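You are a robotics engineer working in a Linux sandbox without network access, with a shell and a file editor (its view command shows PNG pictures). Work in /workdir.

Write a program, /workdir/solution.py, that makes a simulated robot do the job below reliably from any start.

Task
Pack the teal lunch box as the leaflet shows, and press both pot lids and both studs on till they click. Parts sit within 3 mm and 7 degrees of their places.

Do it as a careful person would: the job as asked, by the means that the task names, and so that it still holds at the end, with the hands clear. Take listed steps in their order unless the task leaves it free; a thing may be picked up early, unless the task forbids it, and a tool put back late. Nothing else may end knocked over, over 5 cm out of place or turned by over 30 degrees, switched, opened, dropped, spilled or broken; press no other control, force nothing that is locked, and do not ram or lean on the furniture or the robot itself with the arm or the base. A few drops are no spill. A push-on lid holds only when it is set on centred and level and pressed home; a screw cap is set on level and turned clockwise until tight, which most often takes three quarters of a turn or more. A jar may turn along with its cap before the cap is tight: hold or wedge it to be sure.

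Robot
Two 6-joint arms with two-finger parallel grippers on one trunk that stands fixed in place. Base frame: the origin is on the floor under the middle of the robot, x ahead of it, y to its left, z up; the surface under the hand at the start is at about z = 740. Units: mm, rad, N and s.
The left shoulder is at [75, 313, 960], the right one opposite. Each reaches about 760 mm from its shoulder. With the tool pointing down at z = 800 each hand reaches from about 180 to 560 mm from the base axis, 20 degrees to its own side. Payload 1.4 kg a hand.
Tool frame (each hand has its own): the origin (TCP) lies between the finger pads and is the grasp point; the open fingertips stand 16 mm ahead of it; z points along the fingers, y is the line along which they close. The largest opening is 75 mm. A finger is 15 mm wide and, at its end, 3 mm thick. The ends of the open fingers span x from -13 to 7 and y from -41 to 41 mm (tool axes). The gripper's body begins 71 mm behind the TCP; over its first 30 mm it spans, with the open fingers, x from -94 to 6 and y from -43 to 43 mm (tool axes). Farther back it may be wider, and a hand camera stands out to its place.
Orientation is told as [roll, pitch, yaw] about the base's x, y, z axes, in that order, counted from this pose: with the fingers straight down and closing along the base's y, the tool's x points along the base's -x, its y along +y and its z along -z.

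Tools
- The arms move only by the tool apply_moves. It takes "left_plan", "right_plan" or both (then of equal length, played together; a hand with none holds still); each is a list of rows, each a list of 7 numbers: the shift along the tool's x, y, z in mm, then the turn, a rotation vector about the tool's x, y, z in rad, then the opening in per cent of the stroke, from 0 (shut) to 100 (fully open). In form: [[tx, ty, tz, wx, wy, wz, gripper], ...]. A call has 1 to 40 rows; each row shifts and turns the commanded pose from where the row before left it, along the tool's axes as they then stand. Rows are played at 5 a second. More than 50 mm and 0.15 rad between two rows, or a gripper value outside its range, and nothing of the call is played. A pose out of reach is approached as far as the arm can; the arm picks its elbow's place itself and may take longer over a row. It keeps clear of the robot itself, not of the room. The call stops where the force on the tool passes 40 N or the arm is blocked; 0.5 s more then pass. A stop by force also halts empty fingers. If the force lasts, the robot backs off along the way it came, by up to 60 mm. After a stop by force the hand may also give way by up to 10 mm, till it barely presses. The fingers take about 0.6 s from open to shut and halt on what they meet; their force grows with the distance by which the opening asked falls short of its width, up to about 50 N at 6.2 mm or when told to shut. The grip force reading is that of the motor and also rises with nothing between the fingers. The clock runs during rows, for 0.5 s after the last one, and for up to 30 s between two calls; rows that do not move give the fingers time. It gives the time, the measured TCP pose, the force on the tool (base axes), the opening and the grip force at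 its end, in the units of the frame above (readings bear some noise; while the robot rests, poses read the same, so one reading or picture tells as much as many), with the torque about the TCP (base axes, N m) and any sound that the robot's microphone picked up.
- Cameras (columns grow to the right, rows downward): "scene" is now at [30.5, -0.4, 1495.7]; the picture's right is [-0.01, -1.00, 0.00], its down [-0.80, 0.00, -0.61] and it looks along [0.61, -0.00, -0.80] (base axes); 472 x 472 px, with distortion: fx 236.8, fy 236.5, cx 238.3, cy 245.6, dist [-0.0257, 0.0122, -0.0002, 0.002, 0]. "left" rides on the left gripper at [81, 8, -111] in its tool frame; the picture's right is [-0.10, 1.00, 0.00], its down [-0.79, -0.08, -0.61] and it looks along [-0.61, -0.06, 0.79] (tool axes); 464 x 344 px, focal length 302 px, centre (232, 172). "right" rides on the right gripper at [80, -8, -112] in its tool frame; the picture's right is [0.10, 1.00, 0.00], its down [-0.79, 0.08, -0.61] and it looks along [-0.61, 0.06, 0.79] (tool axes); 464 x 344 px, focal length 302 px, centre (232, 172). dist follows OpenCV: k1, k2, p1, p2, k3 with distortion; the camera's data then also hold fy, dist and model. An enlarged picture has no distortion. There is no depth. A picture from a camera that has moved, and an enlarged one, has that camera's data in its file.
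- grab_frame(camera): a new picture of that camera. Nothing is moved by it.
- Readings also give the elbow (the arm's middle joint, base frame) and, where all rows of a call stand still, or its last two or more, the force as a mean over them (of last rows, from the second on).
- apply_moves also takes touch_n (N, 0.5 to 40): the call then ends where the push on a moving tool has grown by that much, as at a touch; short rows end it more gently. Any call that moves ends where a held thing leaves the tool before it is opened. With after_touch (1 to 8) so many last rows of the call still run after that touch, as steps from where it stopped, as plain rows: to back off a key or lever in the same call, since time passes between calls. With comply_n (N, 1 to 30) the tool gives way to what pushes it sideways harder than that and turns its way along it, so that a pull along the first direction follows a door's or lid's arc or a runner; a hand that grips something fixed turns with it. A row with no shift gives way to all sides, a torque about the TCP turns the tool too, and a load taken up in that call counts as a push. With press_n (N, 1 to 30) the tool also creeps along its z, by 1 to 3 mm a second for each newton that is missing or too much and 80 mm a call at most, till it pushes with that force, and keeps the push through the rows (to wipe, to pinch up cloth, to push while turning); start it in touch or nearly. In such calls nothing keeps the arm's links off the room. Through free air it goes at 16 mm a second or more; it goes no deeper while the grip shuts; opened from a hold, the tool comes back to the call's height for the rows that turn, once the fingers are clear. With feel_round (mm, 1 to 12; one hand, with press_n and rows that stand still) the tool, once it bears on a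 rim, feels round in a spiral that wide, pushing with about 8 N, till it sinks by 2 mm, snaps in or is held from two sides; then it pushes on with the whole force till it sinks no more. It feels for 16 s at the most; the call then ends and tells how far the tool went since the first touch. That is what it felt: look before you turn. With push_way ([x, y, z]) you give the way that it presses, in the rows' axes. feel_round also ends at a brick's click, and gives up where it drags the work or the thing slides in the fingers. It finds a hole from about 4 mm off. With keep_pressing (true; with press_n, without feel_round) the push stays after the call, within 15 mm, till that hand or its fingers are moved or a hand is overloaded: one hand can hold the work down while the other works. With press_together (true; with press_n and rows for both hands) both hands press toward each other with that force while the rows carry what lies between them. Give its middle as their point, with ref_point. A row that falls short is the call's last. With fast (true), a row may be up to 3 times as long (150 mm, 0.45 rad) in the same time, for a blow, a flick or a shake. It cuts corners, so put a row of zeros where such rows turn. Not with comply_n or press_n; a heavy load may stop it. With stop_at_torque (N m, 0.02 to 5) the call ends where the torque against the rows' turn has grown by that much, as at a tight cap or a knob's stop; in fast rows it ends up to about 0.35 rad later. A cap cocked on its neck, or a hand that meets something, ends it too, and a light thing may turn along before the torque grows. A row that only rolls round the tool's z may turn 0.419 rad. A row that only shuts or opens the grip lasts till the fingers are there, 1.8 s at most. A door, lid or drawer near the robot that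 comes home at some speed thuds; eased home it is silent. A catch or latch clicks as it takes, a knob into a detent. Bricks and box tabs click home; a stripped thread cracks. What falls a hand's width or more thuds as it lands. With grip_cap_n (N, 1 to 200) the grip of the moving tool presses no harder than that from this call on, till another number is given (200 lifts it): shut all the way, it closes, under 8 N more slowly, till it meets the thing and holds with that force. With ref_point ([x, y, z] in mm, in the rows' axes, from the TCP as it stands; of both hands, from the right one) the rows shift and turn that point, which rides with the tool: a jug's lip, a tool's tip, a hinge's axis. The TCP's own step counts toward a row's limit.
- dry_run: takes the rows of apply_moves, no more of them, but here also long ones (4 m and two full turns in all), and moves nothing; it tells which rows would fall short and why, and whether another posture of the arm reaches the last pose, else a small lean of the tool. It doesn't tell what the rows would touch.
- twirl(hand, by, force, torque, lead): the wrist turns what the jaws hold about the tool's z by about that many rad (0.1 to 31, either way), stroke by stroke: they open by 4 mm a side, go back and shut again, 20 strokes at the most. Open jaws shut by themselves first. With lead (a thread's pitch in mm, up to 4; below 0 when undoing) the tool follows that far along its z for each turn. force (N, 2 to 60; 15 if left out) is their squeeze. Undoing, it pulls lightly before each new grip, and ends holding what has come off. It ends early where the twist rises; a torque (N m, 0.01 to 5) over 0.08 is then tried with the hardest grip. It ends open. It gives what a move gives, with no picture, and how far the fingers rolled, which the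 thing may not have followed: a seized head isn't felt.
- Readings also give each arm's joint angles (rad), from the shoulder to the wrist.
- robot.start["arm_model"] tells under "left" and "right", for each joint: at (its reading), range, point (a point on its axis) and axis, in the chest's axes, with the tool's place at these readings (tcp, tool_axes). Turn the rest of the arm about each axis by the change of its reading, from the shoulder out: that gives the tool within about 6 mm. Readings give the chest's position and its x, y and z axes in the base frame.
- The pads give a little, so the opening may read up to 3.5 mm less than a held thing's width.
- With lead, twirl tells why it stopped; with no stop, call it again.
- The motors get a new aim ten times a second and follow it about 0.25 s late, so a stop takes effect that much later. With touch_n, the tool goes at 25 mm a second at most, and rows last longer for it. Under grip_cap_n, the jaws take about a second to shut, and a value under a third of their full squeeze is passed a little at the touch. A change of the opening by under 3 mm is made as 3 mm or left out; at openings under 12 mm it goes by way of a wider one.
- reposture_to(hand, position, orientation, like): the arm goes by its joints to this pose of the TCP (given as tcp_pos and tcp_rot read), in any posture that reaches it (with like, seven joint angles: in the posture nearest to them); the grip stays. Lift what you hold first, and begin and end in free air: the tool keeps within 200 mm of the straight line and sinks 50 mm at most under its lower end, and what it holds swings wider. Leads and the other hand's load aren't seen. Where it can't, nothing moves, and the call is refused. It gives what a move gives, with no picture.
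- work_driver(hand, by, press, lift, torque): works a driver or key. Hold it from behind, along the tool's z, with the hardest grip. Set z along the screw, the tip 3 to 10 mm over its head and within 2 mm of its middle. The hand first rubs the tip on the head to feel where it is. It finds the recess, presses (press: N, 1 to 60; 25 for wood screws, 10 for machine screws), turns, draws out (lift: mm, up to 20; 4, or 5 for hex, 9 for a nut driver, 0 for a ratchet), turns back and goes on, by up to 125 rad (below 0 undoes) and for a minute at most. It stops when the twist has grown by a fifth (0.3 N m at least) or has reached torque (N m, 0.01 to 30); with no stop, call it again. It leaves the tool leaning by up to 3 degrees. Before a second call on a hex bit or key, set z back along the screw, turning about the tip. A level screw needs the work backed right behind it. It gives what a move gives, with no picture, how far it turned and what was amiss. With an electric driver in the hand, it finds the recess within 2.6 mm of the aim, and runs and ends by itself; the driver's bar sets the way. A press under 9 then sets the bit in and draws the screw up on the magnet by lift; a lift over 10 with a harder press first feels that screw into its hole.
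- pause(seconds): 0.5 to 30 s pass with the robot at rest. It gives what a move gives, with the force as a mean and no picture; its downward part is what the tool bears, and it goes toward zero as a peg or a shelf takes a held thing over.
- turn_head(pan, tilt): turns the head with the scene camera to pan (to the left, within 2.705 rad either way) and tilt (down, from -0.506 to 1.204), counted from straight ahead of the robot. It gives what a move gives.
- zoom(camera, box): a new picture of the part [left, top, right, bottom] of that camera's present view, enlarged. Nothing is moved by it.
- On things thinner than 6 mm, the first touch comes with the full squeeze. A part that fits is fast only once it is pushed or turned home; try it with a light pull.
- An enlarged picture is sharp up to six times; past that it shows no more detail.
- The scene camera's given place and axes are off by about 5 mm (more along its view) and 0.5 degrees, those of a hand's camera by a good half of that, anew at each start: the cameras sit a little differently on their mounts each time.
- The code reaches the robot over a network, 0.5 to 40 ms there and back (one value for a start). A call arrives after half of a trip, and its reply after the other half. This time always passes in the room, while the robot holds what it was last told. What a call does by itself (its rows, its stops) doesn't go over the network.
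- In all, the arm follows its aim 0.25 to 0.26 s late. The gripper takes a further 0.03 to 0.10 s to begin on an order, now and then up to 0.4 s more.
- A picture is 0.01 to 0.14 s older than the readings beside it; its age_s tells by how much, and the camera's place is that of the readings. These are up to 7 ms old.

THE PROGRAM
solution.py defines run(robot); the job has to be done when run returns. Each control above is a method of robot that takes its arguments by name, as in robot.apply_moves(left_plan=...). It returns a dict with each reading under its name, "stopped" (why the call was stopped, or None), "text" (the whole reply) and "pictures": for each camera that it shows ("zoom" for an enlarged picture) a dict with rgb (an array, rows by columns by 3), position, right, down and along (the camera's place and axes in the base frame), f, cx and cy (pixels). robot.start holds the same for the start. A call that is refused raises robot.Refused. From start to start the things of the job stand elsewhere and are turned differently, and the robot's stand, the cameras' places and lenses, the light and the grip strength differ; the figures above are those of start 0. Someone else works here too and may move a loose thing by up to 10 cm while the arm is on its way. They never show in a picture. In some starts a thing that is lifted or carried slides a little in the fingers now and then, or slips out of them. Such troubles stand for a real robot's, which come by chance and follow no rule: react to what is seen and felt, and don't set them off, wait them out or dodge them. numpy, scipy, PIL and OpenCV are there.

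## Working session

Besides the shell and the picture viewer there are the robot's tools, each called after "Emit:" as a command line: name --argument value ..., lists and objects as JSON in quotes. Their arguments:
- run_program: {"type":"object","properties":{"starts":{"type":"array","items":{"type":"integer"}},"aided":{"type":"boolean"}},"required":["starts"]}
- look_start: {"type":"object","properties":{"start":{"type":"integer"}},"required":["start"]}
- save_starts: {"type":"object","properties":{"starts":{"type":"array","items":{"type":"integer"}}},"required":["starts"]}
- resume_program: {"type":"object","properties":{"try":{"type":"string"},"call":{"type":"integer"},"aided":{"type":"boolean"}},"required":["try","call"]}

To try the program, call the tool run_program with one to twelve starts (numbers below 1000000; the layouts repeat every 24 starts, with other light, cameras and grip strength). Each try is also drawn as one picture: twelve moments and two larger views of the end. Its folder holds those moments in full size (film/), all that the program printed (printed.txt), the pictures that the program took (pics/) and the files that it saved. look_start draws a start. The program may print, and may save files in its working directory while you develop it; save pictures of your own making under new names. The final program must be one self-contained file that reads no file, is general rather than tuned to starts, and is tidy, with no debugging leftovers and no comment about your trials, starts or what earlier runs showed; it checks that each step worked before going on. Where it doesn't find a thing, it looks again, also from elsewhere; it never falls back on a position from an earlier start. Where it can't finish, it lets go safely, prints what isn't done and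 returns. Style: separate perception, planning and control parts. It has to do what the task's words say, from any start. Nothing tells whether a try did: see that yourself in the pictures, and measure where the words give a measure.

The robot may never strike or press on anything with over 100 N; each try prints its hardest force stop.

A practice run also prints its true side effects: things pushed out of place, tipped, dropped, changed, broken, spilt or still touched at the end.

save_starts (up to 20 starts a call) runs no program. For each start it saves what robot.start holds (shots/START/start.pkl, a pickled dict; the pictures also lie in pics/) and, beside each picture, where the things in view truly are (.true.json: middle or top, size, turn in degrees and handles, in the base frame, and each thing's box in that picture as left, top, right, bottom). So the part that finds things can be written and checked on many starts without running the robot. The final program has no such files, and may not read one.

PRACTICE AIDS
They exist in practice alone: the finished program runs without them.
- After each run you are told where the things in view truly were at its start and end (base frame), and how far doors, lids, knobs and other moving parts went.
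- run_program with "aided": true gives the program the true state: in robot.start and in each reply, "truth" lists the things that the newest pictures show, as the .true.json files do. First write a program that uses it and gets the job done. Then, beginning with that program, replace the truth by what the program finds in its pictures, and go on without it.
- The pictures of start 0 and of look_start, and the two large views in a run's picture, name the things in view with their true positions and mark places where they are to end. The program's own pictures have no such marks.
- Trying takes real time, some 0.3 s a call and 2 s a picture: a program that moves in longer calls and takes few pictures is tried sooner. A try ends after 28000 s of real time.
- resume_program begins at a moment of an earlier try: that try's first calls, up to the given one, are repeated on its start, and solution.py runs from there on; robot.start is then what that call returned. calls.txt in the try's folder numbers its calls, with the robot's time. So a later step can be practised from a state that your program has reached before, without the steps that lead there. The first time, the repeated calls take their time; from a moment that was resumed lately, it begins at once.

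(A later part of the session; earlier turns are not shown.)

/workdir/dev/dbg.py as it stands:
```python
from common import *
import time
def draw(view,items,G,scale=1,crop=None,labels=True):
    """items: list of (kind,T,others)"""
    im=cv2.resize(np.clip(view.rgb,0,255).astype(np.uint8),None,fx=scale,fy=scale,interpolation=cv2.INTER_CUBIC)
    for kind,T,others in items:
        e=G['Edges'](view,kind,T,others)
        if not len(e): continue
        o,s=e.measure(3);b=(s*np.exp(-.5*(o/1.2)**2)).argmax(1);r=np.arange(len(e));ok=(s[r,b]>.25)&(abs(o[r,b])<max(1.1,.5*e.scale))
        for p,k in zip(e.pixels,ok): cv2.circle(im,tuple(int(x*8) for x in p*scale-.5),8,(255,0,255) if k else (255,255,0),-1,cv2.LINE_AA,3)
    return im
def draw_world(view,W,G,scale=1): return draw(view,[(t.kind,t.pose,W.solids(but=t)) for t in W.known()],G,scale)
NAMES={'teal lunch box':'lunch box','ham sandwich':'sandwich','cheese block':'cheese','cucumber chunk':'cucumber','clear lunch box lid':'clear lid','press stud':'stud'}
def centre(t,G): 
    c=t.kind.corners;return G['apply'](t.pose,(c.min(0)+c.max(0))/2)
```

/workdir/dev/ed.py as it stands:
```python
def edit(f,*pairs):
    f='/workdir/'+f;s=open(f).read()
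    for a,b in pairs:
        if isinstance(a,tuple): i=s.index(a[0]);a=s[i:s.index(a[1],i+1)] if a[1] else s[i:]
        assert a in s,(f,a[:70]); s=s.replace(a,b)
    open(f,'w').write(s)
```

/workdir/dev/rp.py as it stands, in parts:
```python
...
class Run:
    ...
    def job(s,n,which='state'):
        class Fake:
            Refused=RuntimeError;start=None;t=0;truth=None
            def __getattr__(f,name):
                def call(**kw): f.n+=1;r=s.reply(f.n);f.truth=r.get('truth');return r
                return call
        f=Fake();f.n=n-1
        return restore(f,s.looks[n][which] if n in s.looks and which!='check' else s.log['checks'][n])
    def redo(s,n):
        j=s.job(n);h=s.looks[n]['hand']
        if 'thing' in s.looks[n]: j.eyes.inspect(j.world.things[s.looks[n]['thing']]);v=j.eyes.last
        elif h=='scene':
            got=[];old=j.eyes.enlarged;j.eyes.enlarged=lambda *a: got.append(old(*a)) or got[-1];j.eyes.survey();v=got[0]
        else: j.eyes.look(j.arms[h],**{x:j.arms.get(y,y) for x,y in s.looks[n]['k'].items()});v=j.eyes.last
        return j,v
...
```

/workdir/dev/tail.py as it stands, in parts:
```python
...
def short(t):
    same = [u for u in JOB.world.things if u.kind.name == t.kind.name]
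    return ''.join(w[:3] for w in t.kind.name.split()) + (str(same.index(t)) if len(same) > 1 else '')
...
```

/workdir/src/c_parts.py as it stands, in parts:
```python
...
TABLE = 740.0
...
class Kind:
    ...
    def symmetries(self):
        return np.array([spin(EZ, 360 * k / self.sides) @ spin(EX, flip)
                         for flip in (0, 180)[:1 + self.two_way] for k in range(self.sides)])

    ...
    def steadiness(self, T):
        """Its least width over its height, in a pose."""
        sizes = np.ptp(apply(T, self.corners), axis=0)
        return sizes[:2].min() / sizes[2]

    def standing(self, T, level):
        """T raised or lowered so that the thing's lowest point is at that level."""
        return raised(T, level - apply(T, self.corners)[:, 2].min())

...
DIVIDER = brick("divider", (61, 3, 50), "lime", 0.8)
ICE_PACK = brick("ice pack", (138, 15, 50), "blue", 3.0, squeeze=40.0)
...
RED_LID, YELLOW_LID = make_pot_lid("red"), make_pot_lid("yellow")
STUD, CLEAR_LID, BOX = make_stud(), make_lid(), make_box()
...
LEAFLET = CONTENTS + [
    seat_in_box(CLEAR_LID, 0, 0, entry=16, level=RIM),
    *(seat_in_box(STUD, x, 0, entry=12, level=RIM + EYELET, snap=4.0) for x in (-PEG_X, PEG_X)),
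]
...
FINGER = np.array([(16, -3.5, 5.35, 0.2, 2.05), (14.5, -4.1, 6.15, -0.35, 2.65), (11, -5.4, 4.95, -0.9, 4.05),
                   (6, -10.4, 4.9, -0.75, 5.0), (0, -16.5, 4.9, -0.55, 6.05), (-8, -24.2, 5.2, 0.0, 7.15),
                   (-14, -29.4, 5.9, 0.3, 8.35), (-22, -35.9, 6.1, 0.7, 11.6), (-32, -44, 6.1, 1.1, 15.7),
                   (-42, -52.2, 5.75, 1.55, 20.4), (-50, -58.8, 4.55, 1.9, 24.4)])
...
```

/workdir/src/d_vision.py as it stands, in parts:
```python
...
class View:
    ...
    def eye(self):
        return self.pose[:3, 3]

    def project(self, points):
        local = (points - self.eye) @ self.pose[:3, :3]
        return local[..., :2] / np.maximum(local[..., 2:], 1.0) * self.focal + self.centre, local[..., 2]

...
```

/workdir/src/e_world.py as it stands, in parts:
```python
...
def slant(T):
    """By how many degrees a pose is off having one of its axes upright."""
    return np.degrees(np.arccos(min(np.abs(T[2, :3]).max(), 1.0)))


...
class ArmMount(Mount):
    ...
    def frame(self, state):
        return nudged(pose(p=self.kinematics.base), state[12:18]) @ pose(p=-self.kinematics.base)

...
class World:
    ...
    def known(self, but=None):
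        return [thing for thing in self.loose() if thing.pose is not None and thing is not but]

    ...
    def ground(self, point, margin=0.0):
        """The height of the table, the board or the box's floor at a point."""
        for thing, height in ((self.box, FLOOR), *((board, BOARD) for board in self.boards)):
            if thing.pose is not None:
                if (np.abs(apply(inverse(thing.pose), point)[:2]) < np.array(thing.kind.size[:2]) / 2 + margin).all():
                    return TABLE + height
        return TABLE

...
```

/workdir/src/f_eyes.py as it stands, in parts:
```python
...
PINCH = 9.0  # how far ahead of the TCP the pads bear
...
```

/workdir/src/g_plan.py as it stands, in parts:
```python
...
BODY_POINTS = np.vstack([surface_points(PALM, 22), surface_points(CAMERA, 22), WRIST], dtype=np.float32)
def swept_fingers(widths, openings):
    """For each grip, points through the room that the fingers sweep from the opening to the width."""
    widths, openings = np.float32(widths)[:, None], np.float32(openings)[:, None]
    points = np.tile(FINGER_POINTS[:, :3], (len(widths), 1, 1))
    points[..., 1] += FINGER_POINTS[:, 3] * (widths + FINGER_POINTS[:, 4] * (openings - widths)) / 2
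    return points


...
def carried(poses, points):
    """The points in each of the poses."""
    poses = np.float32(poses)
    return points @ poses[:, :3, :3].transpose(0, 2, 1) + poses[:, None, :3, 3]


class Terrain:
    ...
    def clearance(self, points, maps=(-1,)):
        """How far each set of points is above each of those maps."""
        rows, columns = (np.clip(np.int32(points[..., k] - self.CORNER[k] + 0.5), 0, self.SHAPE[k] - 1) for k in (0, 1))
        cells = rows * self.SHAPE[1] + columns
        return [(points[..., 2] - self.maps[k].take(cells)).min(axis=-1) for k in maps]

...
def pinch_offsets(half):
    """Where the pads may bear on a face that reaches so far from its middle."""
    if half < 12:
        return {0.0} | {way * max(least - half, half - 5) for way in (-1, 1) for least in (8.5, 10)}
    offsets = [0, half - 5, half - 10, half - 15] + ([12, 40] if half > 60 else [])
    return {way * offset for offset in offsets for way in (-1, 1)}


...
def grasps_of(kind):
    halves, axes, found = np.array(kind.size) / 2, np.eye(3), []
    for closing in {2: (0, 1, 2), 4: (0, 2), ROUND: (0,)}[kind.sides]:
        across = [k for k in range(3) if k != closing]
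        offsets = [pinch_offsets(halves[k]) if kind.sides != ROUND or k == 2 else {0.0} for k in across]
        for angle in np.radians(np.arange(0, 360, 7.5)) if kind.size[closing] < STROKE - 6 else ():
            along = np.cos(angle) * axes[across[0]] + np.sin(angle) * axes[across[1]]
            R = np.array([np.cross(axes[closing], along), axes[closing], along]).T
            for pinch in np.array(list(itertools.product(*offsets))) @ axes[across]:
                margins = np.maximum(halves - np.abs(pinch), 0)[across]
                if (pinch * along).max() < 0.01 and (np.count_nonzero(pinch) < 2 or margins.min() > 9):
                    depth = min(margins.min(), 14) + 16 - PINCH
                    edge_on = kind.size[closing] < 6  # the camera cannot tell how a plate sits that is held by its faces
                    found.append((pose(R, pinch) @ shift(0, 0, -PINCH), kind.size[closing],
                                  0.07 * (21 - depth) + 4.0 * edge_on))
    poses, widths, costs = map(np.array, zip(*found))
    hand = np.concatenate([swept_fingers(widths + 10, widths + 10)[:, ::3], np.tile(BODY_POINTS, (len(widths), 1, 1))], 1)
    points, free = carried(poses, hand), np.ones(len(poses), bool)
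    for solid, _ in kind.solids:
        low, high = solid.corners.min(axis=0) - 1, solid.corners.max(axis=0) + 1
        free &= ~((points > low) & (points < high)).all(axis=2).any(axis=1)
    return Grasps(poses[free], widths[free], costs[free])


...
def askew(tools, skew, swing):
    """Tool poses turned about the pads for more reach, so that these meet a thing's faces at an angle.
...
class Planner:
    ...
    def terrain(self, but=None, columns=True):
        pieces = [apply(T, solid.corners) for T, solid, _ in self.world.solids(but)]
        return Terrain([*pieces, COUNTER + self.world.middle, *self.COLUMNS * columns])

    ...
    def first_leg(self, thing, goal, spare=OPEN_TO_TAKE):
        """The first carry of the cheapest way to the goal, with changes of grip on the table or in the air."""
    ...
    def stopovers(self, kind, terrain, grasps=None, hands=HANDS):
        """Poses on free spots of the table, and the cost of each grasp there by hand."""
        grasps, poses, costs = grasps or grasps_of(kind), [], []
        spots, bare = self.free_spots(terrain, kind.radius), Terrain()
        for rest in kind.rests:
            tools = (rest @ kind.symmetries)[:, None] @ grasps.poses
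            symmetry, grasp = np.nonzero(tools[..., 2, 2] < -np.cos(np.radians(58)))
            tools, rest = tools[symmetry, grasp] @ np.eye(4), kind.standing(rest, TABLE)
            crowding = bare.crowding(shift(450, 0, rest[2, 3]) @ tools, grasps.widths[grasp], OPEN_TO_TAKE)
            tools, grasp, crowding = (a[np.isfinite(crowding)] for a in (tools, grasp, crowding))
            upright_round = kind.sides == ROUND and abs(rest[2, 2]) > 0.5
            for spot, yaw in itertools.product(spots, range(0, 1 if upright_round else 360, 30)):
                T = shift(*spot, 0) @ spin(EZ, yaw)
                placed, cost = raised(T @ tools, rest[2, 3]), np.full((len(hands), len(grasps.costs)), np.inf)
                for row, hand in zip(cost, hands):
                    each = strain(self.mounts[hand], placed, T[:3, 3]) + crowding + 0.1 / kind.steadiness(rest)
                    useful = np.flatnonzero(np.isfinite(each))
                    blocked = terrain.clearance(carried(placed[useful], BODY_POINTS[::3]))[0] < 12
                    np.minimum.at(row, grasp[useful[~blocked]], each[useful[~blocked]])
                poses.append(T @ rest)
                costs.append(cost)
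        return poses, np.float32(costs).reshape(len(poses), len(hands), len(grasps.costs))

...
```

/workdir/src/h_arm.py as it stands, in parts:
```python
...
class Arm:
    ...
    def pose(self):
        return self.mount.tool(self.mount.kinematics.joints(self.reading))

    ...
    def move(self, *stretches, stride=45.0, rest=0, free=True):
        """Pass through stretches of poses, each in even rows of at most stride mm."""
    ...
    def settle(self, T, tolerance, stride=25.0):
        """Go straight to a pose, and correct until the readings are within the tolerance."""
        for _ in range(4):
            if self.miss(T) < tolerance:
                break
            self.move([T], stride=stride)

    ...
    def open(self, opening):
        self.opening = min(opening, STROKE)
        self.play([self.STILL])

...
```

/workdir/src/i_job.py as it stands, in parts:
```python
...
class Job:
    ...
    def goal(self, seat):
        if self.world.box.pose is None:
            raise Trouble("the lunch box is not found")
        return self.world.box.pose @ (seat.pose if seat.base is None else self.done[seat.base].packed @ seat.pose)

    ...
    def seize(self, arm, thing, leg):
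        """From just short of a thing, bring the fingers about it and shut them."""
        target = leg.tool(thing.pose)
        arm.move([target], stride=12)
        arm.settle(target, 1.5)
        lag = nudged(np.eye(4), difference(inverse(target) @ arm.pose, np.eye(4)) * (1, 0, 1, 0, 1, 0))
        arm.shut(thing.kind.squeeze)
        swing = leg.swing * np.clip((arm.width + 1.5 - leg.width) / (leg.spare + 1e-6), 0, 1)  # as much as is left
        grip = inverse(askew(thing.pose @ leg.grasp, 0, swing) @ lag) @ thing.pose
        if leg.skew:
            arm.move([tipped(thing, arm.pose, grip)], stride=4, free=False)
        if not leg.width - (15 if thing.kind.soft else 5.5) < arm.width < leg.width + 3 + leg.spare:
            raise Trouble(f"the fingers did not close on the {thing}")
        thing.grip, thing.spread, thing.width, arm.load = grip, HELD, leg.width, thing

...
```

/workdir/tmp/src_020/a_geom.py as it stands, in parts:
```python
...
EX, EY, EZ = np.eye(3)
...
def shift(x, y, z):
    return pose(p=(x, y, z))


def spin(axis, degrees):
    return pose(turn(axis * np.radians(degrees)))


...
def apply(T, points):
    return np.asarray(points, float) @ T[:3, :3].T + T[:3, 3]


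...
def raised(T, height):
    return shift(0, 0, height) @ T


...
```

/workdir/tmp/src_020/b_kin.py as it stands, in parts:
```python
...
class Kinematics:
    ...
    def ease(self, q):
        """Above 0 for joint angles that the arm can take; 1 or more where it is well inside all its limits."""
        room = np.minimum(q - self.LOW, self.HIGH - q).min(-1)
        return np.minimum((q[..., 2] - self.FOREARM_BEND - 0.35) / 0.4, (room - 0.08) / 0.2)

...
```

```bash
cd /workdir; cat src/c_parts.py; ls runs | tail -20
```

```text
# ----------------------------------------------------------------------------------------------
# The parts, as convex pieces in their own axes (mm)
# ----------------------------------------------------------------------------------------------

TABLE = 740.0
ROUND = 24  # a round part is treated as having this many like sides


@dataclass(eq=False)
class Kind:
    """Shape, colours and handling of one kind of thing."""
    name: str
    size: tuple  # of the block or cylinder about the origin that the fingers take
    colours: str  # the names of those that its surface shows
    sides: int = 2  # how many turns about z leave it looking the same
    two_way: bool = True  # the same upside down
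    topples: bool = True  # may lie on its side or its top
    squeeze: float = 25.0  # N
    outlines: list = field(default_factory=list)  # (corners, colour, style of the edge)
    solids: list = field(default_factory=list)  # (Solid, colour)
    seats: list = field(default_factory=list)  # (kind, pose) of what it is made to hold

    def solid(self, corners, colour=None):
        self.solids.append((Solid(corners), colour))
        return self

    def outline(self, corners, colour, style="outer"):
        self.outlines.append((corners, colour, style))
        return self

    def piece(self, corners, colour):
        return self.solid(corners, colour).outline(corners, colour)

    def joined(self, parts):
        """The kind of thing that this one makes with other kinds in their poses on it."""
        whole = replace(self, outlines=list(self.outlines), solids=list(self.solids))
        for kind, T in parts:
            whole.outlines += [(apply(T, corners), colour, style) for corners, colour, style in kind.outlines]
            whole.solids += [(Solid(apply(T, solid.corners)), colour) for solid, colour in kind.solids]
        return whole

    def squashed(self, axis, share):
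        """The same, pressed to a share of its width along an axis."""
        return replace(self, outlines=[], solids=[]).joined([(self, pose(np.eye(3) - (1 - share) * np.outer(axis, axis)))])

    @cached_property
    def corners(self):
        points = np.vstack([solid.corners for solid, _ in self.solids])
        return points[ConvexHull(points).vertices]

    @property
    def soft(self):
        return self.squeeze == GENTLE

    @cached_property
    def radius(self):
        return np.linalg.norm(self.corners, axis=1).max()

    @cached_property
    def symmetries(self):
        return np.array([spin(EZ, 360 * k / self.sides) @ spin(EX, flip)
                         for flip in (0, 180)[:1 + self.two_way] for k in range(self.sides)])

    @cached_property
    def rests(self):
        """The ways in which it can lie on a level top, upright first."""
        lying = [spin(EX, 90)] + [spin(EY, 90)] * (self.sides == 2) + [spin(EX, 180)] * (not self.two_way)
        return [T for T in [np.eye(4)] + lying * self.topples if self.steadiness(T) > 0.1]

    def steadiness(self, T):
        """Its least width over its height, in a pose."""
        sizes = np.ptp(apply(T, self.corners), axis=0)
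        return sizes[:2].min() / sizes[2]

    def standing(self, T, level):
        """T raised or lowered so that the thing's lowest point is at that level."""
        return raised(T, level - apply(T, self.corners)[:, 2].min())

    def likest(self, goal, T):
        """Of all poses in which the thing looks as it does at the goal, the nearest to T."""
        goal = max(goal @ self.symmetries, key=lambda other: np.sum(other[:3, :3] * T[:3, :3]))
        return pose(turn_onto(T[:3, 2], goal[:3, 2]) @ T[:3, :3], goal[:3, 3]) if self.sides == ROUND else goal


def brick(name, size, colour, edge, **traits):
    return Kind(name, size, colour, **traits).piece(block(*map(both, size), edge), colour)


def drum(name, width, height, colour, edge, **traits):
    kind = Kind(name, (width, width, height), colour, sides=ROUND, **traits)
    return kind.piece(cylinder(width / 2, both(height), edge, count=36), colour)


def make_sandwich():
    kind = Kind("sandwich", (52, 52, 46), "crumb ham green", sides=4, squeeze=GENTLE)
    kind.piece(block(both(51), both(51), both(12), 2.0), "bread glare")
    for way in (-1, 1):
        kind.piece(block(both(51), both(51), sorted((way * 11, way * 23)), 3.1), "bread glare")
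        kind.piece(np.vstack([rectangle(both(width), both(width), way * z, 1.0)
                              for width, z in ((53, 6.2), (53, 7.8), (52, 10.7))]), "ham green")
        kind.outline(rectangle(both(49.4), both(49.4), way * 22.15, 2.2), "bread glare", "crease")
    return kind


def make_flapjack():
    kind = Kind("flapjack", (48, 32, 43), "brown", two_way=False, squeeze=GENTLE)
    return kind.piece(block(*map(both, kind.size), 3.0), "brown crumb")


def make_cucumber():
    kind = drum("cucumber", 34.7, 44, "green pale", 0.0, squeeze=GENTLE)
    return kind.outline(ring(15.7, 22.05), "pale").outline(ring(15.7, -22.05), "pale")


def make_pot(colour, filling):
    kind = Kind(colour + " pot", (52, 52, 42), f"{colour} {filling}", ROUND, two_way=False, topples=False, squeeze=15.0)
    kind.piece(np.vstack([ring(26, 21), ring(24.7, -20), ring(23.7, -21)]), colour)
    return kind.outline(ring(24.3, 21.05), kind.colours, "crease")


def make_pot_lid(colour):
    return drum(colour + " pot lid", 58, 12, colour, 0.8, two_way=False, topples=False, squeeze=35.0)


def make_stud():
    kind = Kind("stud", (20, 20, 20), "lime", sides=ROUND, two_way=False, squeeze=40.0)
    kind.piece(np.vstack([ring(r, z, 24) for r, z in ((10.5, 3), (10.5, 7.6), (7.5, 9.1), (3, 10))]), "lime")
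    kind.piece(cylinder(9.3, (-10, 3), count=24), "lime")
    return kind.outline(ring(4.5, -10.05, 24), "lime", "dark")


def make_lid():
    """The clear lid; its origin is in the middle of the handle's bar."""
    kind = Kind("clear lid", (68.7, 13.2, 11.2), "lime", two_way=False, topples=False, squeeze=45.0)
    kind.piece(block(both(68.7), both(13.2), both(11.2), 3.3), "lime")
    kind.solid(block(both(217), both(146), (-LID_DROP, -19.6)), "clear")
    for way in (-1, 1):
        kind.piece(block(sorted((way * 25.1, way * 34.3)), both(13.2), (-19.6, -4.6), 1.0), "lime")
        kind.piece(cylinder(12, (-LID_DROP, EYELET - LID_DROP), centre=(way * PEG_X, 0), count=24), "lime")
    return kind


def make_box():
    """The lunch box; its origin is on the table under its middle, and x points to the pots' end."""
    kind = Kind("lunch box", (217.8, 146, RIM), "teal", sides=1, two_way=False, topples=False)
    shell = [rectangle(both(217.8 - 2 * inset), both(146 - 2 * inset), z, 6.0)
             for z, inset in ((0, 7), (0.9, 3.5), (3.5, 0.9), (7, 0), (RIM - 1.2, 0), (RIM, 1.2))]
    kind.outline(np.vstack(shell), "teal")
    kind.outline(rectangle(both(211.9), both(140.6), RIM, 1.0), "teal", "dark")
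    kind.solid(block(both(215), both(144), (0, FLOOR)), "teal")
    for x in (-41.9, -22.9, 42.1):
        kind.solid(block((x - 1.4, x + 1.4), both(141), (0, PARTITION)), "teal")
        kind.outline(rectangle((x - 1.4, x + 1.4), both(142), PARTITION), "teal", "bright")
    for way in (-1, 1):
        kind.solid(block(sorted((way * 105.9, way * 108.8)), both(144), (0, RIM)), "teal")
        kind.solid(block(both(215), sorted((way * 70.3, way * 73)), (0, RIM)), "teal")
        kind.piece(block(sorted((way * 107.6, way * 135)), both(27.4), (RIM - 5, RIM), 1.0, 1.5), "teal")
        kind.piece(np.vstack([cylinder(3.9, (RIM, PEG - 2), centre=(way * PEG_X, 0), count=16),
                              ring(2.6, PEG, 16, (way * PEG_X, 0))]), "teal")
        kind.outline(ring(30.3, COLLAR, centre=(POT_X, way * POT_Y)), "teal", "bright")
        kind.outline(ring(26.5, COLLAR, centre=(POT_X, way * POT_Y)), "teal", "dark")
        rings = np.array([ring(r, z, 10, (POT_X, way * POT_Y)) for r in (27.9, 30.3) for z in (FLOOR, COLLAR)])
        for k in range(10):
            kind.solid(rings[:, (k - 1, k)].reshape(-1, 3), "teal")
    return kind


def make_board(name, sides):
    kind = Kind(name, (308.6, 228, BOARD), "white", sides=sides, two_way=False, topples=False)
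    return kind.piece(block(both(308.6), both(228), (0, BOARD), 1.0), "white")


def make_food_board():
    """The board with the dividers' rack and the ice pack's stand."""
    kind = make_board("food board", sides=1)
    kind.piece(block((75.5, 149.2), (3.8, 96.2), (BOARD, 22.8)), "wood")
    kind.piece(block((-134.4, 15.2), (74.8, 102), (BOARD, 20.5)), "wood")
    kind.seats = [(DIVIDER, shift(112, y, 35)) for y in (15, 50, 85)] + [(ICE_PACK, shift(-60, 88.5, 35))]
    return kind


GENTLE = 3.5  # N, a squeeze that leaves no dent in soft food
FLOOR, COLLAR, PARTITION, RIM, PEG = 4.0, 15.6, 32.4, 34.0, 49.7  # heights in the box
BOARD, PEG_X, POT_X, POT_Y, LID_DROP, EYELET = 10.0, 122.1, 74.7, 35.0, 50.4, 3.8

DIVIDER = brick("divider", (61, 3, 50), "lime", 0.8)
ICE_PACK = brick("ice pack", (138, 15, 50), "blue", 3.0, squeeze=40.0)
CHEESE = brick("cheese", (48, 32, 44), "yellow", 2.0, squeeze=GENTLE)
SANDWICH, CUCUMBER, FLAPJACK = make_sandwich(), make_cucumber(), make_flapjack()
RED_POT, YELLOW_POT = make_pot("red", "jam"), make_pot("yellow", "bread")
RED_LID, YELLOW_LID = make_pot_lid("red"), make_pot_lid("yellow")
STUD, CLEAR_LID, BOX = make_stud(), make_lid(), make_box()
FOOD_BOARD, LID_BOARD = make_food_board(), make_board("lid board", sides=2)


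@dataclass(eq=False)
class Seat:
    """The place of one part, in the box or on the part in another seat."""
    kind: Kind
    pose: np.ndarray
    entry: float = 0.0  # of a close fit: how far above its place the part is first guided
    snap: float = 0.0  # of a push fit: how far above its place it begins to bear
    base: "Seat" = None

    def __str__(self):
        return self.kind.name


def seat_in_box(kind, x, y, entry=0.0, yaw=0.0, level=FLOOR, snap=0.0):
    return Seat(kind, kind.standing(shift(x, y, 0) @ spin(EZ, yaw), level), entry, snap)


POTS = [seat_in_box(kind, POT_X, y, entry=11.6) for kind, y in ((RED_POT, -POT_Y), (YELLOW_POT, POT_Y))]
CONTENTS = [
    *(seat_in_box(DIVIDER, x, y, entry=30) for x, y in ((-74.6, 0), (9.6, 24), (9.6, -24))),
    seat_in_box(ICE_PACK, -32.4, 0, entry=30, yaw=90),
    *(seat_in_box(SANDWICH, -74.5, y) for y in (36.8, -36.8)),
    *(seat_in_box(kind, 9.6, y) for kind, y in ((CHEESE, -48), (CUCUMBER, 0), (FLAPJACK, 48))),
    *POTS,
    *(Seat(lid, shift(0, 0, 18), 9.0, 2.0, pot) for lid, pot in zip((RED_LID, YELLOW_LID), POTS)),
]
LEAFLET = CONTENTS + [
    seat_in_box(CLEAR_LID, 0, 0, entry=16, level=RIM),
    *(seat_in_box(STUD, x, 0, entry=12, level=RIM + EYELET, snap=4.0) for x in (-PEG_X, PEG_X)),
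]

COUNTER = np.array([(x, y, z) for z in (TABLE, 905) for x, y in (  # the kitchen's worktop, from the table's middle
    (500, -532), (20, -532), (-55, -550), (-112, -585), (-152, -650), (-175, -760), (-175, -1200), (500, -1200))])
PLATFORM = block((-200, 152), (-480, 480), (815, 895))  # the slab that carries the arms

# A finger from tip to root, in the tool's axes: z, least x, most x, inner face, outer face (y beyond the opening).
FINGER = np.array([(16, -3.5, 5.35, 0.2, 2.05), (14.5, -4.1, 6.15, -0.35, 2.65), (11, -5.4, 4.95, -0.9, 4.05),
                   (6, -10.4, 4.9, -0.75, 5.0), (0, -16.5, 4.9, -0.55, 6.05), (-8, -24.2, 5.2, 0.0, 7.15),
                   (-14, -29.4, 5.9, 0.3, 8.35), (-22, -35.9, 6.1, 0.7, 11.6), (-32, -44, 6.1, 1.1, 15.7),
                   (-42, -52.2, 5.75, 1.55, 20.4), (-50, -58.8, 4.55, 1.9, 24.4)])
PALM = block((-94, 7), both(128), (-135, -52))
CAMERA = np.vstack([rectangle((0, x), both(44), z) for x, z in ((84, -94), (104, -120), (104, -135))])
WRIST = cylinder(45, (-215, -135), centre=(-44, 0), count=12)
STROKE = 75.0


def fingers(width, slices=(0, 2, 4, 6, 8, 10)):
    """The pieces of both fingers between those slices, at an opening."""
    return [np.array([(x, way * (width / 2 + y), z) for z, x0, x1, y0, y1 in FINGER[first:last + 1]
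                      for x in (x0, x1) for y in (y0, y1)])
            for way in (-1, 1) for first, last in itertools.pairwise(slices)]


def make_fingertips():
    kind = Kind("fingertips", (60, STROKE, 40), "black")
    for piece in fingers(STROKE, range(8)):
        kind.piece(piece, "black")
    return kind


FINGERTIPS = make_fingertips()
013_start0
013_start1
014_start0
014_start7
015_start0
015_start1
016_start0
016_start1
017_start1
017_start3
018_start1
018_start3
019_start2
019_start4
020_start2
020_start4
021_start8
021_start9
022_start29
022_start5
```

```bash
cd /workdir/dev; export OMP_NUM_THREADS=1; cat > /tmp/q.py <<'E'
from rp import *
for name in ('022_start29','022_start5'):
    R=Run(name);n=sorted(R.log['checks'])[0];j=R.job(n,'check')
    print(name,n)
    for t in j.world.known():
        print('  ',short(t),t.pose[:3,3].round(),'yaw',round(np.degrees(np.arctan2(t.pose[1,0],t.pose[0,0]))),'slant',round(slant(t.pose)))
E
cp /tmp/q.py q.py; python3 q.py; python3 rp.py 022_start5 36 raw c=1; ls ../shots/5 ../shots/5/pics; cat ../runs/022_start5/trace.txt | tail -32 | cut -c1-220
```

```text
022_start29 34
   lunbox [510.  10. 740.] yaw -94 slant 0
   fooboa [539. 321. 740.] yaw -90 slant 0
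   lidboa [ 534. -311.  740.] yaw 90 slant 0
   clelid [ 570. -311.  800.] yaw 90 slant 0
   icepac [696. 459. 748.] yaw 120 slant 5
   div0 [625. 208. 775.] yaw -91 slant 2
   div1 [587. 208. 775.] yaw -92 slant 1
   div2 [552. 208. 775.] yaw -91 slant 1
   redpot [551. 368. 771.] yaw 6 slant 1
   yelpot [549. 287. 771.] yaw 0 slant 1
   redpotlid [ 457. -195.  756.] yaw -2 slant 0
   yelpotlid [367. -60. 746.] yaw 1 slant 0
   fla [466. 201. 772.] yaw 90 slant 0
   cuc [679. 277. 760.] yaw 105 slant 11
   san0 [437. 454. 773.] yaw 16 slant 0
   san1 [391. 333. 769.] yaw 8 slant 12
   che [351. 221. 762.] yaw 39 slant 0
   stu0 [ 362. -336.  750.] yaw -2 slant 0
   stu1 [ 368. -475.  750.] yaw 1 slant 0
022_start5 34
   lunbox [500.  12. 740.] yaw -94 slant 0
   fooboa [529. 324. 740.] yaw -91 slant 0
   lidboa [ 524. -308.  740.] yaw 90 slant 0
   clelid [ 560. -308.  800.] yaw 90 slant 0
   icepac [687. 461. 749.] yaw 121 slant 5
   div0 [615. 210. 775.] yaw -91 slant 3
   div1 [578. 210. 775.] yaw -91 slant 1
   div2 [544. 211. 775.] yaw -93 slant 2
   redpot [542. 371. 771.] yaw 13 slant 0
   yelpot [542. 290. 771.] yaw 5 slant 0
   redpotlid [ 447. -192.  756.] yaw -3 slant 0
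   yelpotlid [358. -58. 746.] yaw -2 slant 0
   fla [456. 203. 771.] yaw 89 slant 0
   cuc [673. 281. 757.] yaw 107 slant 0
   san0 [428. 457. 773.] yaw 16 slant 0
   san1 [382. 336. 768.] yaw 8 slant 12
   che [341. 224. 762.] yaw 38 slant 0
   stu0 [ 357. -472.  750.] yaw 2 slant 0
   stu1 [ 352. -333.  750.] yaw 0 slant 0
../shots/5:
pics
start.pkl

../shots/5/pics:
000_left.json
000_left.png
000_left.true.json
000_right.json
000_right.png
000_right.true.json
000_scene.json
000_scene.png
000_scene.true.json
  survey#5
   search [('lunbox', array([504.,  17., 747.])), ('fooboa', array([532., 328., 751.])), ('lidboa', array([ 528., -303.,  745.]))] cam4.7/0.4 lunbox:87d6 fooboa:62d5 lidboa:95d6
   lost: [] 14.6s
  look#14 r cam9.5/2.6 lunbox:84 lidboa:85
  look#16 r cam1.9/0.4 lunbox:85 fooboa:61d2 fla:75
  look#18 r cam0.5/0.1 lunbox:89 yelpotlid:92
  look#21 l cam10.1/3.9 lunbox:84 fooboa:48n31 yelpotlid:94
  look#23 l cam0.7/0.6 lunbox:85
  look#25 l cam2.0/0.6 lunbox:87 lidboa:84 clelid:66 redpotlid:87 fooboa:76d3
  survey#27 cam0.2/0.0 lunbox:87 fooboa:81d4 lidboa:79 clelid:89 icepac:95 div0:90 div1:61 div2:58 redpot:68 yelpot:82 redpotlid:93 yelpotlid:92 fla:77 cuc:65 san0:75 san1:71 che:96 stu0:89 stu1:87
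   lost: [] 0.9s
== 3 ice pack @34 t=52.8
  take icepac left at [687. 461. 749.] w50 lean52 skew0/34 cost30.9 VIA
  look#36 l cam0.7/0.3 fooboa:60 icepac:95 cuc:0n48
   settle x4 miss 1.4/1.5
   #43 64.9s {'grip_cap_n': 40.0} w 49.6 g 38.5 F [5.0, 5.1, 1.6]  
  look#47 l held[True 44/70 [-3.6 -0.2  9.7  1.5  0.2 -1.3]] cam1.7/0.2 fooboa:67d3 cuc:4n42 ERR[4.9 0.6 1.9] tilt 7/84
  stopover [300.  77. 809.] 
  look#49 l held[True 64/65 [-0.2  0.   0.3  0.  -0.  -0.1]] cam2.6/0.5 yelpotlid:95 ERR[1.  0.  0.2] tilt 1/90
  inspect#56 cam0.0/0.0 icepac:95d3 fooboa:87 yelpotlid:85 che:81 fla:69d3 ERR[0.4 1.2 0.2] tilt 0/90
== 3 ice pack @56 t=83.3
  take icepac right at [301.  79. 809.] w15 lean38 skew-4/0 cost2.8 
  look#58 r cam2.7/0.3 icepac:63 fooboa:65 che:96
   #61 92.7s {'grip_cap_n': 40.0} w 14.1 g 36.6 F [-5.6, -3.3, 0.7]  
  look#66 r held[True 89 [0.2 0.3 0.1 0.4 0.1 0.4]] cam1.3/0.3 fooboa:78d2 che:93 fla:69 ERR[ 0.  1. -1.] tilt 3/90
  look#68 r held[True 83 [ 0.3 -0.1 -0.2 -0.1  0.1 -0.1]] cam2.3/0.4 lunbox:76 fooboa:44n20 div1:70 div0:87 ERR[ 3.1 -0.6 -0.4] tilt 1/180
  look#72 r held[True 89 [ 0.1 -0.  -0.1 -0.   0.1  0. ]] cam0.3/0.0 lunbox:73 fooboa:54 div1:66 div0:80 ERR[ 2.3  0.3 -0.3] tilt 0/180
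   insert 31>31.6(-0.6,0.4)F0 26>30.3(0.2,1.0)F4 23>28.0(2.2,1.3)F6 19>26.7(5.7,0.8)F6 X 30>29.3(2.8,0.1)F-3 23>26.7(2.6,-0.3)F2 19>20.8(2.4,0.0)F0 8>11.1(2.8,-0.2)F1 -2>0.9(2.8,0.1)F3 -> True
  inspect#85 cam0.0/0.0 lunbox:81 yelpotlid:91 icepac:90d2 ERR[ 0.8 -0.2  0.1] tilt 0/180
  sits True [-0.5 -0.3 -0.1 -0.1  0.1 -0.1]
time 119.0 cpu 21
```

```bash
cd /workdir/dev; export OMP_NUM_THREADS=1; cat > q.py <<'E'
from rp import *
R=Run('022_start29');j,v=R.redo(27)
im=v.rgb.clip(0,255).astype(np.uint8);print(im.shape)
p=v.project(np.array([[620,380,750.]]))[0][0].astype(int);print(p)
crop=im[max(p[1]-170,0):p[1]+200,max(p[0]-260,0):p[0]+300]
cv2.imwrite('/workdir/tmp/a.png',cv2.resize(crop,None,fx=1.6,fy=1.6)[:,:,::-1])
E
python3 q.py
```

```text
(587, 1668, 3)
[566 136]
```

View /workdir/tmp/a.png

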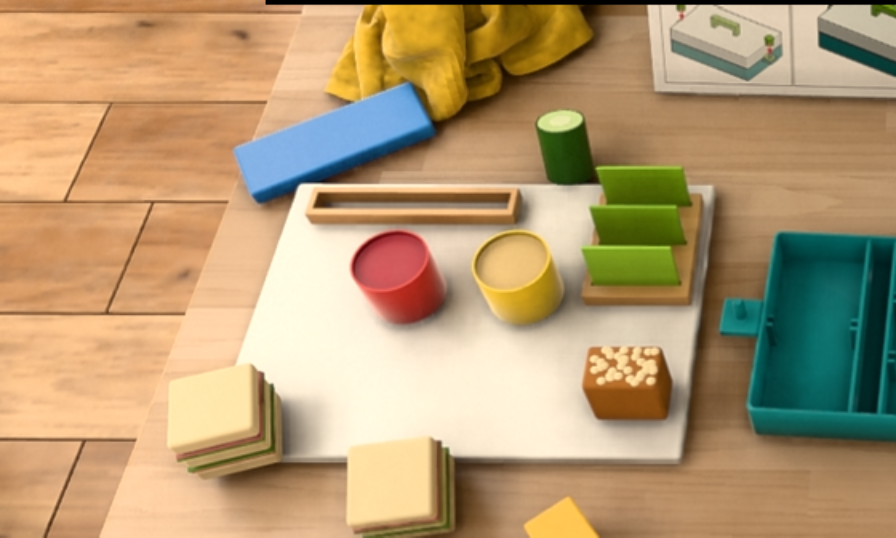

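```bash
cd /workdir/dev; export OMP_NUM_THREADS=1; cat > q.py <<'E'
from rp import *
for name in ('022_start29','022_start5'):
    R=Run(name);j=R.job(34,'check');P=j.planner
    t=[t for t in j.world.things if t.kind is ICE_PACK][0];ter=P.terrain(but=t);m=P.mounts['left']
    print(name,t.pose[:3,:3].round(2).tolist(), m.frame(m.state)[:3,3].round())
    res=[]
    ax=np.eye(3);G=[];par=[]
    for sym in range(4):
      for ang in np.arange(0,360,2.5):
        a=np.radians(ang);along=np.cos(a)*ax[0]+np.sin(a)*ax[1];Rm=np.array([np.cross(ax[2],along),ax[2],along]).T
        if (t.pose@ICE_PACK.symmetries[sym]@pose(Rm))[2,2]>-np.cos(np.radians(72)): continue
        for ox in (-55,-40,-25,-12,0,12,25,40,55):
            for oy in (-4,-2,0,2,4):
                G.append(t.pose@ICE_PACK.symmetries[sym]@pose(Rm,(ox,oy,0))@shift(0,0,-PINCH));par.append((sym,ang,ox,oy))
    G=np.array(G);print(len(G))
    for skew in (-8,-4,0,4,8):
      for swing in (-40,-34,-28,-20,-10,0,10,20,28,34,40):
        T=askew(G,skew,swing);e=np.minimum(m.ease(T),m.ease(raised(T,70))+.4);k=np.flatnonzero(e>-0.1)
        if not len(k): continue
        T=T[k];w=np.full(len(k),50.);sw=swept_fingers(w,np.minimum(w+2.5+.4*(abs(skew)+abs(swing)),75))
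        tight,=ter.clearance(carried(T,sw),(0,));b0,b2=ter.clearance(carried(T,BODY_POINTS),(0,2))
        score=np.minimum(np.minimum(e[k]*20,tight+1),b2/2)
        i=score.argmax();pin=apply(T[i],PINCH*EZ)
        res.append((score[i],skew,swing,par[k[i]],e[k[i]],tight[i],b0[i],b2[i],np.degrees(np.arccos(-T[i,2,2])),pin.round()))
    for r in sorted(res,key=lambda r:-r[0])[:8]: print('  ',*[np.round(x,2) if isinstance(x,(float,np.floating)) else x for x in r])
E
python3 q.py; cat ../src/b_kin.py
```

```text
022_start29 [[-0.5, -0.07, 0.86], [0.86, -0.04, 0.5], [-0.0, 1.0, 0.08]] [ 1. -2.  1.]
10260
   3.08 4 40 (0, np.float64(220.0), 12, 4) 0.21 2.08 11.39 11.39 49.89 [690. 469. 752.]
   1.64 0 34 (0, np.float64(220.0), -12, 4) 0.12 0.64 9.9 9.9 50.21 [702. 448. 752.]
   1.52 0 40 (0, np.float64(220.0), 12, 4) 0.62 0.52 9.88 9.88 50.21 [690. 469. 752.]
   0.35 -4 28 (0, np.float64(217.5), -12, 4) 0.44 -0.65 1.05 1.05 53.22 [702. 448. 752.]
   0.3 0 28 (0, np.float64(217.5), 25, 4) 0.02 0.8 2.85 2.85 52.7 [684. 480. 752.]
   0.19 -4 34 (0, np.float64(217.5), 0, 4) 0.81 -0.81 1.04 1.04 53.22 [696. 459. 752.]
   0.08 8 40 (1, np.float64(37.5), -40, -4) 0.0 0.08 5.37 5.37 52.28 [676. 493. 752.]
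   0.03 -4 40 (0, np.float64(217.5), 12, 4) 1.08 -0.97 1.03 1.03 53.22 [690. 469. 752.]
022_start5 [[-0.51, -0.07, 0.86], [0.86, -0.06, 0.51], [0.01, 1.0, 0.09]] [-3.  2.  0.]
10440
   4.19 4 40 (0, np.float64(220.0), 25, 4) 0.3 3.19 14.99 14.99 49.02 [674. 483. 753.]
   2.79 0 34 (0, np.float64(217.5), 25, 4) 0.58 1.79 6.43 6.43 51.84 [674. 483. 753.]
   2.69 0 40 (0, np.float64(217.5), 25, 4) 0.89 1.69 6.43 6.43 51.84 [674. 483. 753.]
   2.1 0 28 (0, np.float64(217.5), 25, 4) 0.11 1.89 6.43 6.43 51.84 [674. 483. 753.]
   1.64 8 40 (0, np.float64(217.5), 40, 4) 0.08 1.58 9.2 9.2 51.41 [666. 495. 754.]
   1.39 -4 28 (0, np.float64(217.5), 25, 4) 0.63 0.39 4.56 4.56 52.38 [674. 483. 753.]
   1.29 -4 40 (0, np.float64(217.5), 40, 4) 1.2 0.29 4.78 4.78 52.38 [666. 495. 754.]
   1.23 -4 34 (0, np.float64(217.5), 25, 4) 0.93 0.23 4.56 4.56 52.38 [674. 483. 753.]
# ----------------------------------------------------------------------------------------------
# Arm kinematics
# ----------------------------------------------------------------------------------------------

HANDS = ("left", "right")
HOME = np.array([0.0, 0.45, 1.6, 0.8, 0.0, 0.0])  # a posture well inside all limits


class Kinematics:
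    """Closed-form kinematics of one arm. Joints: azimuth, shoulder, elbow, wrist pitch, wrist swing, roll."""

    SHOULDER_OFFSET, UPPER_ARM, WRIST = 20.0, 264.0, 74.0
    FOREARM, FOREARM_BEND = np.hypot(245.0, 60.0), np.arctan2(60.0, 245.0)
    TOOL = np.array([44.0, 0.0, 166.3])  # the TCP, seen from where the last two axes cross
    MASSES = np.array([1.3, 1.0, 0.45, 0.4, 0.6])  # kg, from the upper arm to the gripper
    LOW = np.array([-2.58, -1.53, 0.04, -1.53, -1.53, -2.059])
    HIGH = np.array([2.58, 2.05, 3.05, 1.53, 1.53, 2.059])

    def __init__(self, hand):
        self.base = np.array([60.0, 300.0 if hand == "left" else -300.0, 960.0])

    def chain(self, q):
        """Tool pose, and a point on and the direction of each joint's axis."""
        R = turn(EZ * q[0])
        shoulder = self.base + R[:, 0] * self.SHOULDER_OFFSET
        elbow = shoulder + R @ turn(EY * q[1])[:, 2] * self.UPPER_ARM
        wrist = elbow + R @ turn(EY * (q[1] + q[2] - self.FOREARM_BEND))[:, 2] * self.FOREARM
        link = R @ turn(EY * (q[1] + q[2] + q[3]))
        cross = wrist + link[:, 2] * self.WRIST
        tool = link @ turn(EX * q[4]) @ turn(EZ * q[5])
        points = np.array([self.base, shoulder, elbow, wrist, cross, cross])
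        axes = np.array([EZ, R[:, 1], R[:, 1], R[:, 1], link[:, 0], tool[:, 2]])
        return pose(tool, cross + tool @ self.TOOL), points, axes

    def joints(self, T):
        """Joint angles for tool poses (..., 4, 4); the arm is nearly straight where they are too far."""
        R = T[..., :3, :3]
        cross = T[..., :3, 3] - R @ self.TOOL - self.base
        azimuth = np.arctan2(cross[..., 1], cross[..., 0])
        out = np.stack([np.cos(azimuth), np.sin(azimuth), 0 * azimuth], -1)
        side = np.stack([-np.sin(azimuth), np.cos(azimuth), 0 * azimuth], -1)
        x, y, z = R[..., 0], R[..., 1], R[..., 2]
        pitch = np.arctan2((z * out).sum(-1), z[..., 2]) % (2 * np.pi)
        swing = -np.arcsin(np.clip((z * side).sum(-1), -1, 1))
        roll = np.arctan2((x * side).sum(-1), (y * side).sum(-1))
        r = (cross * out).sum(-1) - self.SHOULDER_OFFSET - self.WRIST * np.sin(pitch)
        h = cross[..., 2] - self.WRIST * np.cos(pitch)
        span = np.hypot(r, h)
        a, b = self.UPPER_ARM, self.FOREARM
        bend = np.arccos(np.clip((span ** 2 - a * a - b * b) / (2 * a * b), -1, 0.985))
        shoulder = np.arctan2(r, h) - np.arctan2(b * np.sin(bend), a + b * np.cos(bend))
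        elbow = bend + self.FOREARM_BEND
        return np.stack([azimuth, shoulder, elbow, pitch - shoulder - elbow, swing, roll], -1)

    def ease(self, q):
        """Above 0 for joint angles that the arm can take; 1 or more where it is well inside all its limits."""
        room = np.minimum(q - self.LOW, self.HIGH - q).min(-1)
        return np.minimum((q[..., 2] - self.FOREARM_BEND - 0.35) / 0.4, (room - 0.08) / 0.2)

    def torques(self, q):
        """What the arm's weight puts on each joint (N m)."""
        T, points, axes = self.chain(q)
        middles = np.array([*(points[1:4] + points[2:5]) / 2, points[4] + 10 * T[:3, 2], apply(T, (-40, 0, -95))])
        moments = np.cross(middles - points[:, None], -9.81e-3 * self.MASSES[:, None] * EZ)
        return np.sum(np.sum(moments * axes[:, None], axis=2) * np.triu(np.ones((6, 5)), -1), axis=1)
```

```bash
cd /workdir; export OMP_NUM_THREADS=1; python3 - <<'E'
exec(open('dev/ed.py').read())
edit('src/g_plan.py',
('''        return {0.0} | {way * max(least - half, half - 5) for way in (-1, 1) for least in (8.5, 10)}
''','''        offsets = [0, max(8.5 - half, half - 5), max(10 - half, half - 5), max(half - 3.5, 0)]
    else:
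        offsets = [0, half - 5, half - 10, half - 15] + ([12, 40] if half > 60 else [])
'''),
('''    offsets = [0, half - 5, half - 10, half - 15] + ([12, 40] if half > 60 else [])
    return {way''','''    return {way'''),
('''                if (pinch * along).max() < 0.01 and (np.count_nonzero(pinch) < 2 or margins.min() > 9):
''','''                bite = (halves - ((pinch + tip @ R.T) * np.sign(pinch)).min(axis=0))[across].min()
                if (pinch * along).max() < 0.01 and bite > 1.4 and (np.count_nonzero(pinch) < 2 or margins.min() > 9
                                                                    or halves.max() > 60):
'''),
('''    halves, axes, found = np.array(kind.size) / 2, np.eye(3), []
''','''    halves, axes, found = np.array(kind.size) / 2, np.eye(3), []
    tip = np.array([(x, 0, z - PINCH) for z, *xs in FINGER[:5, :3] for x in xs])
'''))
E
sed -n '/^def pinch_offsets/,/^def held/p' src/g_plan.py
cd dev; cat > q.py <<'E'
from rp import *
import time
for k in (DIVIDER,ICE_PACK,STUD,RED_LID,CLEAR_LID): print(k.name,len(grasps_of(k).costs))
for name in ('022_start29','022_start5'):
    R=Run(name);j=R.job(34,'check');P=j.planner
    t=[t for t in j.world.things if t.kind is ICE_PACK][0];t0=time.process_time()
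    leg=P.first_leg(t,j.goal(LEAFLET[3]));print(name,leg and (leg.hand,leg.cost,leg.skew,leg.swing,leg.grasp[:3,3].round()),time.process_time()-t0)
t=[t for t in j.world.things if t.kind is DIVIDER][0]
for x,y,a in ((300,100,0),(300,100,40),(300,100,90),(480,150,20),(620,-120,30)):
    t.pose=DIVIDER.standing(shift(x,y,0)@spin(EZ,a)@spin(EX,90),TABLE);t0=time.process_time()
    leg=P.first_leg(t,j.goal(LEAFLET[0]));print(x,y,a,leg and (leg.hand,leg.width,round(leg.cost,1),leg.direct,leg.skew,leg.swing,leg.grasp[:3,3].round(),leg.grasp[:3,2].round(2)),time.process_time()-t0)
E
python3 q.py
```

```text
def pinch_offsets(half):
    """Where the pads may bear on a face that reaches so far from its middle."""
    if half < 12:
        offsets = [0, max(8.5 - half, half - 5), max(10 - half, half - 5), max(half - 3.5, 0)]
    else:
        offsets = [0, half - 5, half - 10, half - 15] + ([12, 40] if half > 60 else [])
    return {way * offset for offset in offsets for way in (-1, 1)}


@cache
def grasps_of(kind):
    halves, axes, found = np.array(kind.size) / 2, np.eye(3), []
    tip = np.array([(x, 0, z - PINCH) for z, *xs in FINGER[:5, :3] for x in xs])
    for closing in {2: (0, 1, 2), 4: (0, 2), ROUND: (0,)}[kind.sides]:
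        across = [k for k in range(3) if k != closing]
        offsets = [pinch_offsets(halves[k]) if kind.sides != ROUND or k == 2 else {0.0} for k in across]
        for angle in np.radians(np.arange(0, 360, 7.5)) if kind.size[closing] < STROKE - 6 else ():
            along = np.cos(angle) * axes[across[0]] + np.sin(angle) * axes[across[1]]
            R = np.array([np.cross(axes[closing], along), axes[closing], along]).T
            for pinch in np.array(list(itertools.product(*offsets))) @ axes[across]:
                margins = np.maximum(halves - np.abs(pinch), 0)[across]
                bite = (halves - ((pinch + tip @ R.T) * np.sign(pinch)).min(axis=0))[across].min()
                if (pinch * along).max() < 0.01 and bite > 1.4 and (np.count_nonzero(pinch) < 2 or margins.min() > 9
                                                                    or halves.max() > 60):
                    depth = min(margins.min(), 14) + 16 - PINCH
                    edge_on = kind.size[closing] < 6  # the camera cannot tell how a plate sits that is held by its faces
                    found.append((pose(R, pinch) @ shift(0, 0, -PINCH), kind.size[closing],
                                  0.07 * (21 - depth) + 4.0 * edge_on))
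    poses, widths, costs = map(np.array, zip(*found))
    hand = np.concatenate([swept_fingers(widths + 10, widths + 10)[:, ::3], np.tile(BODY_POINTS, (len(widths), 1, 1))], 1)
    points, free = carried(poses, hand), np.ones(len(poses), bool)
    for solid, _ in kind.solids:
        low, high = solid.corners.min(axis=0) - 1, solid.corners.max(axis=0) + 1
        free &= ~((points > low) & (points < high)).all(axis=2).any(axis=1)
    return Grasps(poses[free], widths[free], costs[free])


def held(thing):
divider 1084
ice pack 2034
stud 148
red pot lid 148
clear lid 285
022_start29 ('left', np.float64(36.79230867574733), 0, 40, array([18., 10.,  0.])) 0.795817425
022_start5 ('left', np.float64(29.17462223171077), 0, 28, array([19.,  8.,  0.])) 0.7612877619999998
300 100 0 ('right', np.int64(50), np.float64(10.4), np.False_, 0, 0, array([ 0., 16.,  0.]), array([ 0., -1., -0.])) 0.41471003900000003
300 100 40 ('right', np.int64(50), np.float64(10.5), np.False_, 0, 0, array([-1., 16.,  0.]), array([ 0.1, -1. , -0. ])) 0.542426565
300 100 90 ('right', np.int64(50), np.float64(10.5), np.False_, 0, 0, array([-1., 16.,  0.]), array([ 0.1, -1. , -0. ])) 0.5047764460000002
480 150 20 ('left', np.int64(61), np.float64(15.6), np.False_, 0, 0, array([ 0., 16., -4.]), array([ 0. , -0.9,  0.5])) 0.3321250509999998
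620 -120 30 ('right', np.int64(50), np.float64(12.4), np.False_, 0, 0, array([-5., 16.,  0.]), array([ 0.5, -0.9, -0. ])) 0.24802263100000044
```

```bash
cd /workdir; export OMP_NUM_THREADS=1; python3 - <<'E'
exec(open('dev/ed.py').read())
edit('src/i_job.py',
('''        arm.settle(target, 1.5)
        lag =''','''        arm.settle(target, 1.5)
        if apply(thing.pose, thing.kind.corners)[:, 2].max() < self.world.ground(thing.pose[:3, 3]) + 6:
            arm.move([raised(target, -5)], stride=3, free=False)  # a plate lies so low that the tips must touch down
        lag ='''))
edit('src/g_plan.py',('0.1 / kind.steadiness(rest)','0.15 / kind.steadiness(rest)'))
E
cat build.py; python3 build.py
```

```text
"""build.py [final] [upto=N] [resume=RUN:CALL]"""
import sys,glob,pickle,base64,zlib
A=dict((a.split('=')+[1])[:2] for a in sys.argv[1:])
s=''.join(open(f).read().strip('\n')+'\n\n\n' for f in ['src/_head.py']+sorted(glob.glob('src/[a-z]_*.py'))).strip('\n')+'\n'
if 'final' not in A:
    R=None
    if 'resume' in A:
        run,n=A['resume'].split(':');S=pickle.load(open(f'runs/{run}/log.pkl','rb'))['checks'][int(n)]
        R=(int(n),base64.b64encode(zlib.compress(pickle.dumps(S))).decode())
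    s+=open('dev/tail.py').read()+f'EXTRA={A.get("extra",0)}\nUPTO={A.get("upto",99)}\nONLY=[{A.get("only","")}]\nRESUME={R!r}\n'
open('solution.py','w').write(s);compile(s,'solution.py','exec');print(len(s.split('\n')),'lines')
2373 lines
```

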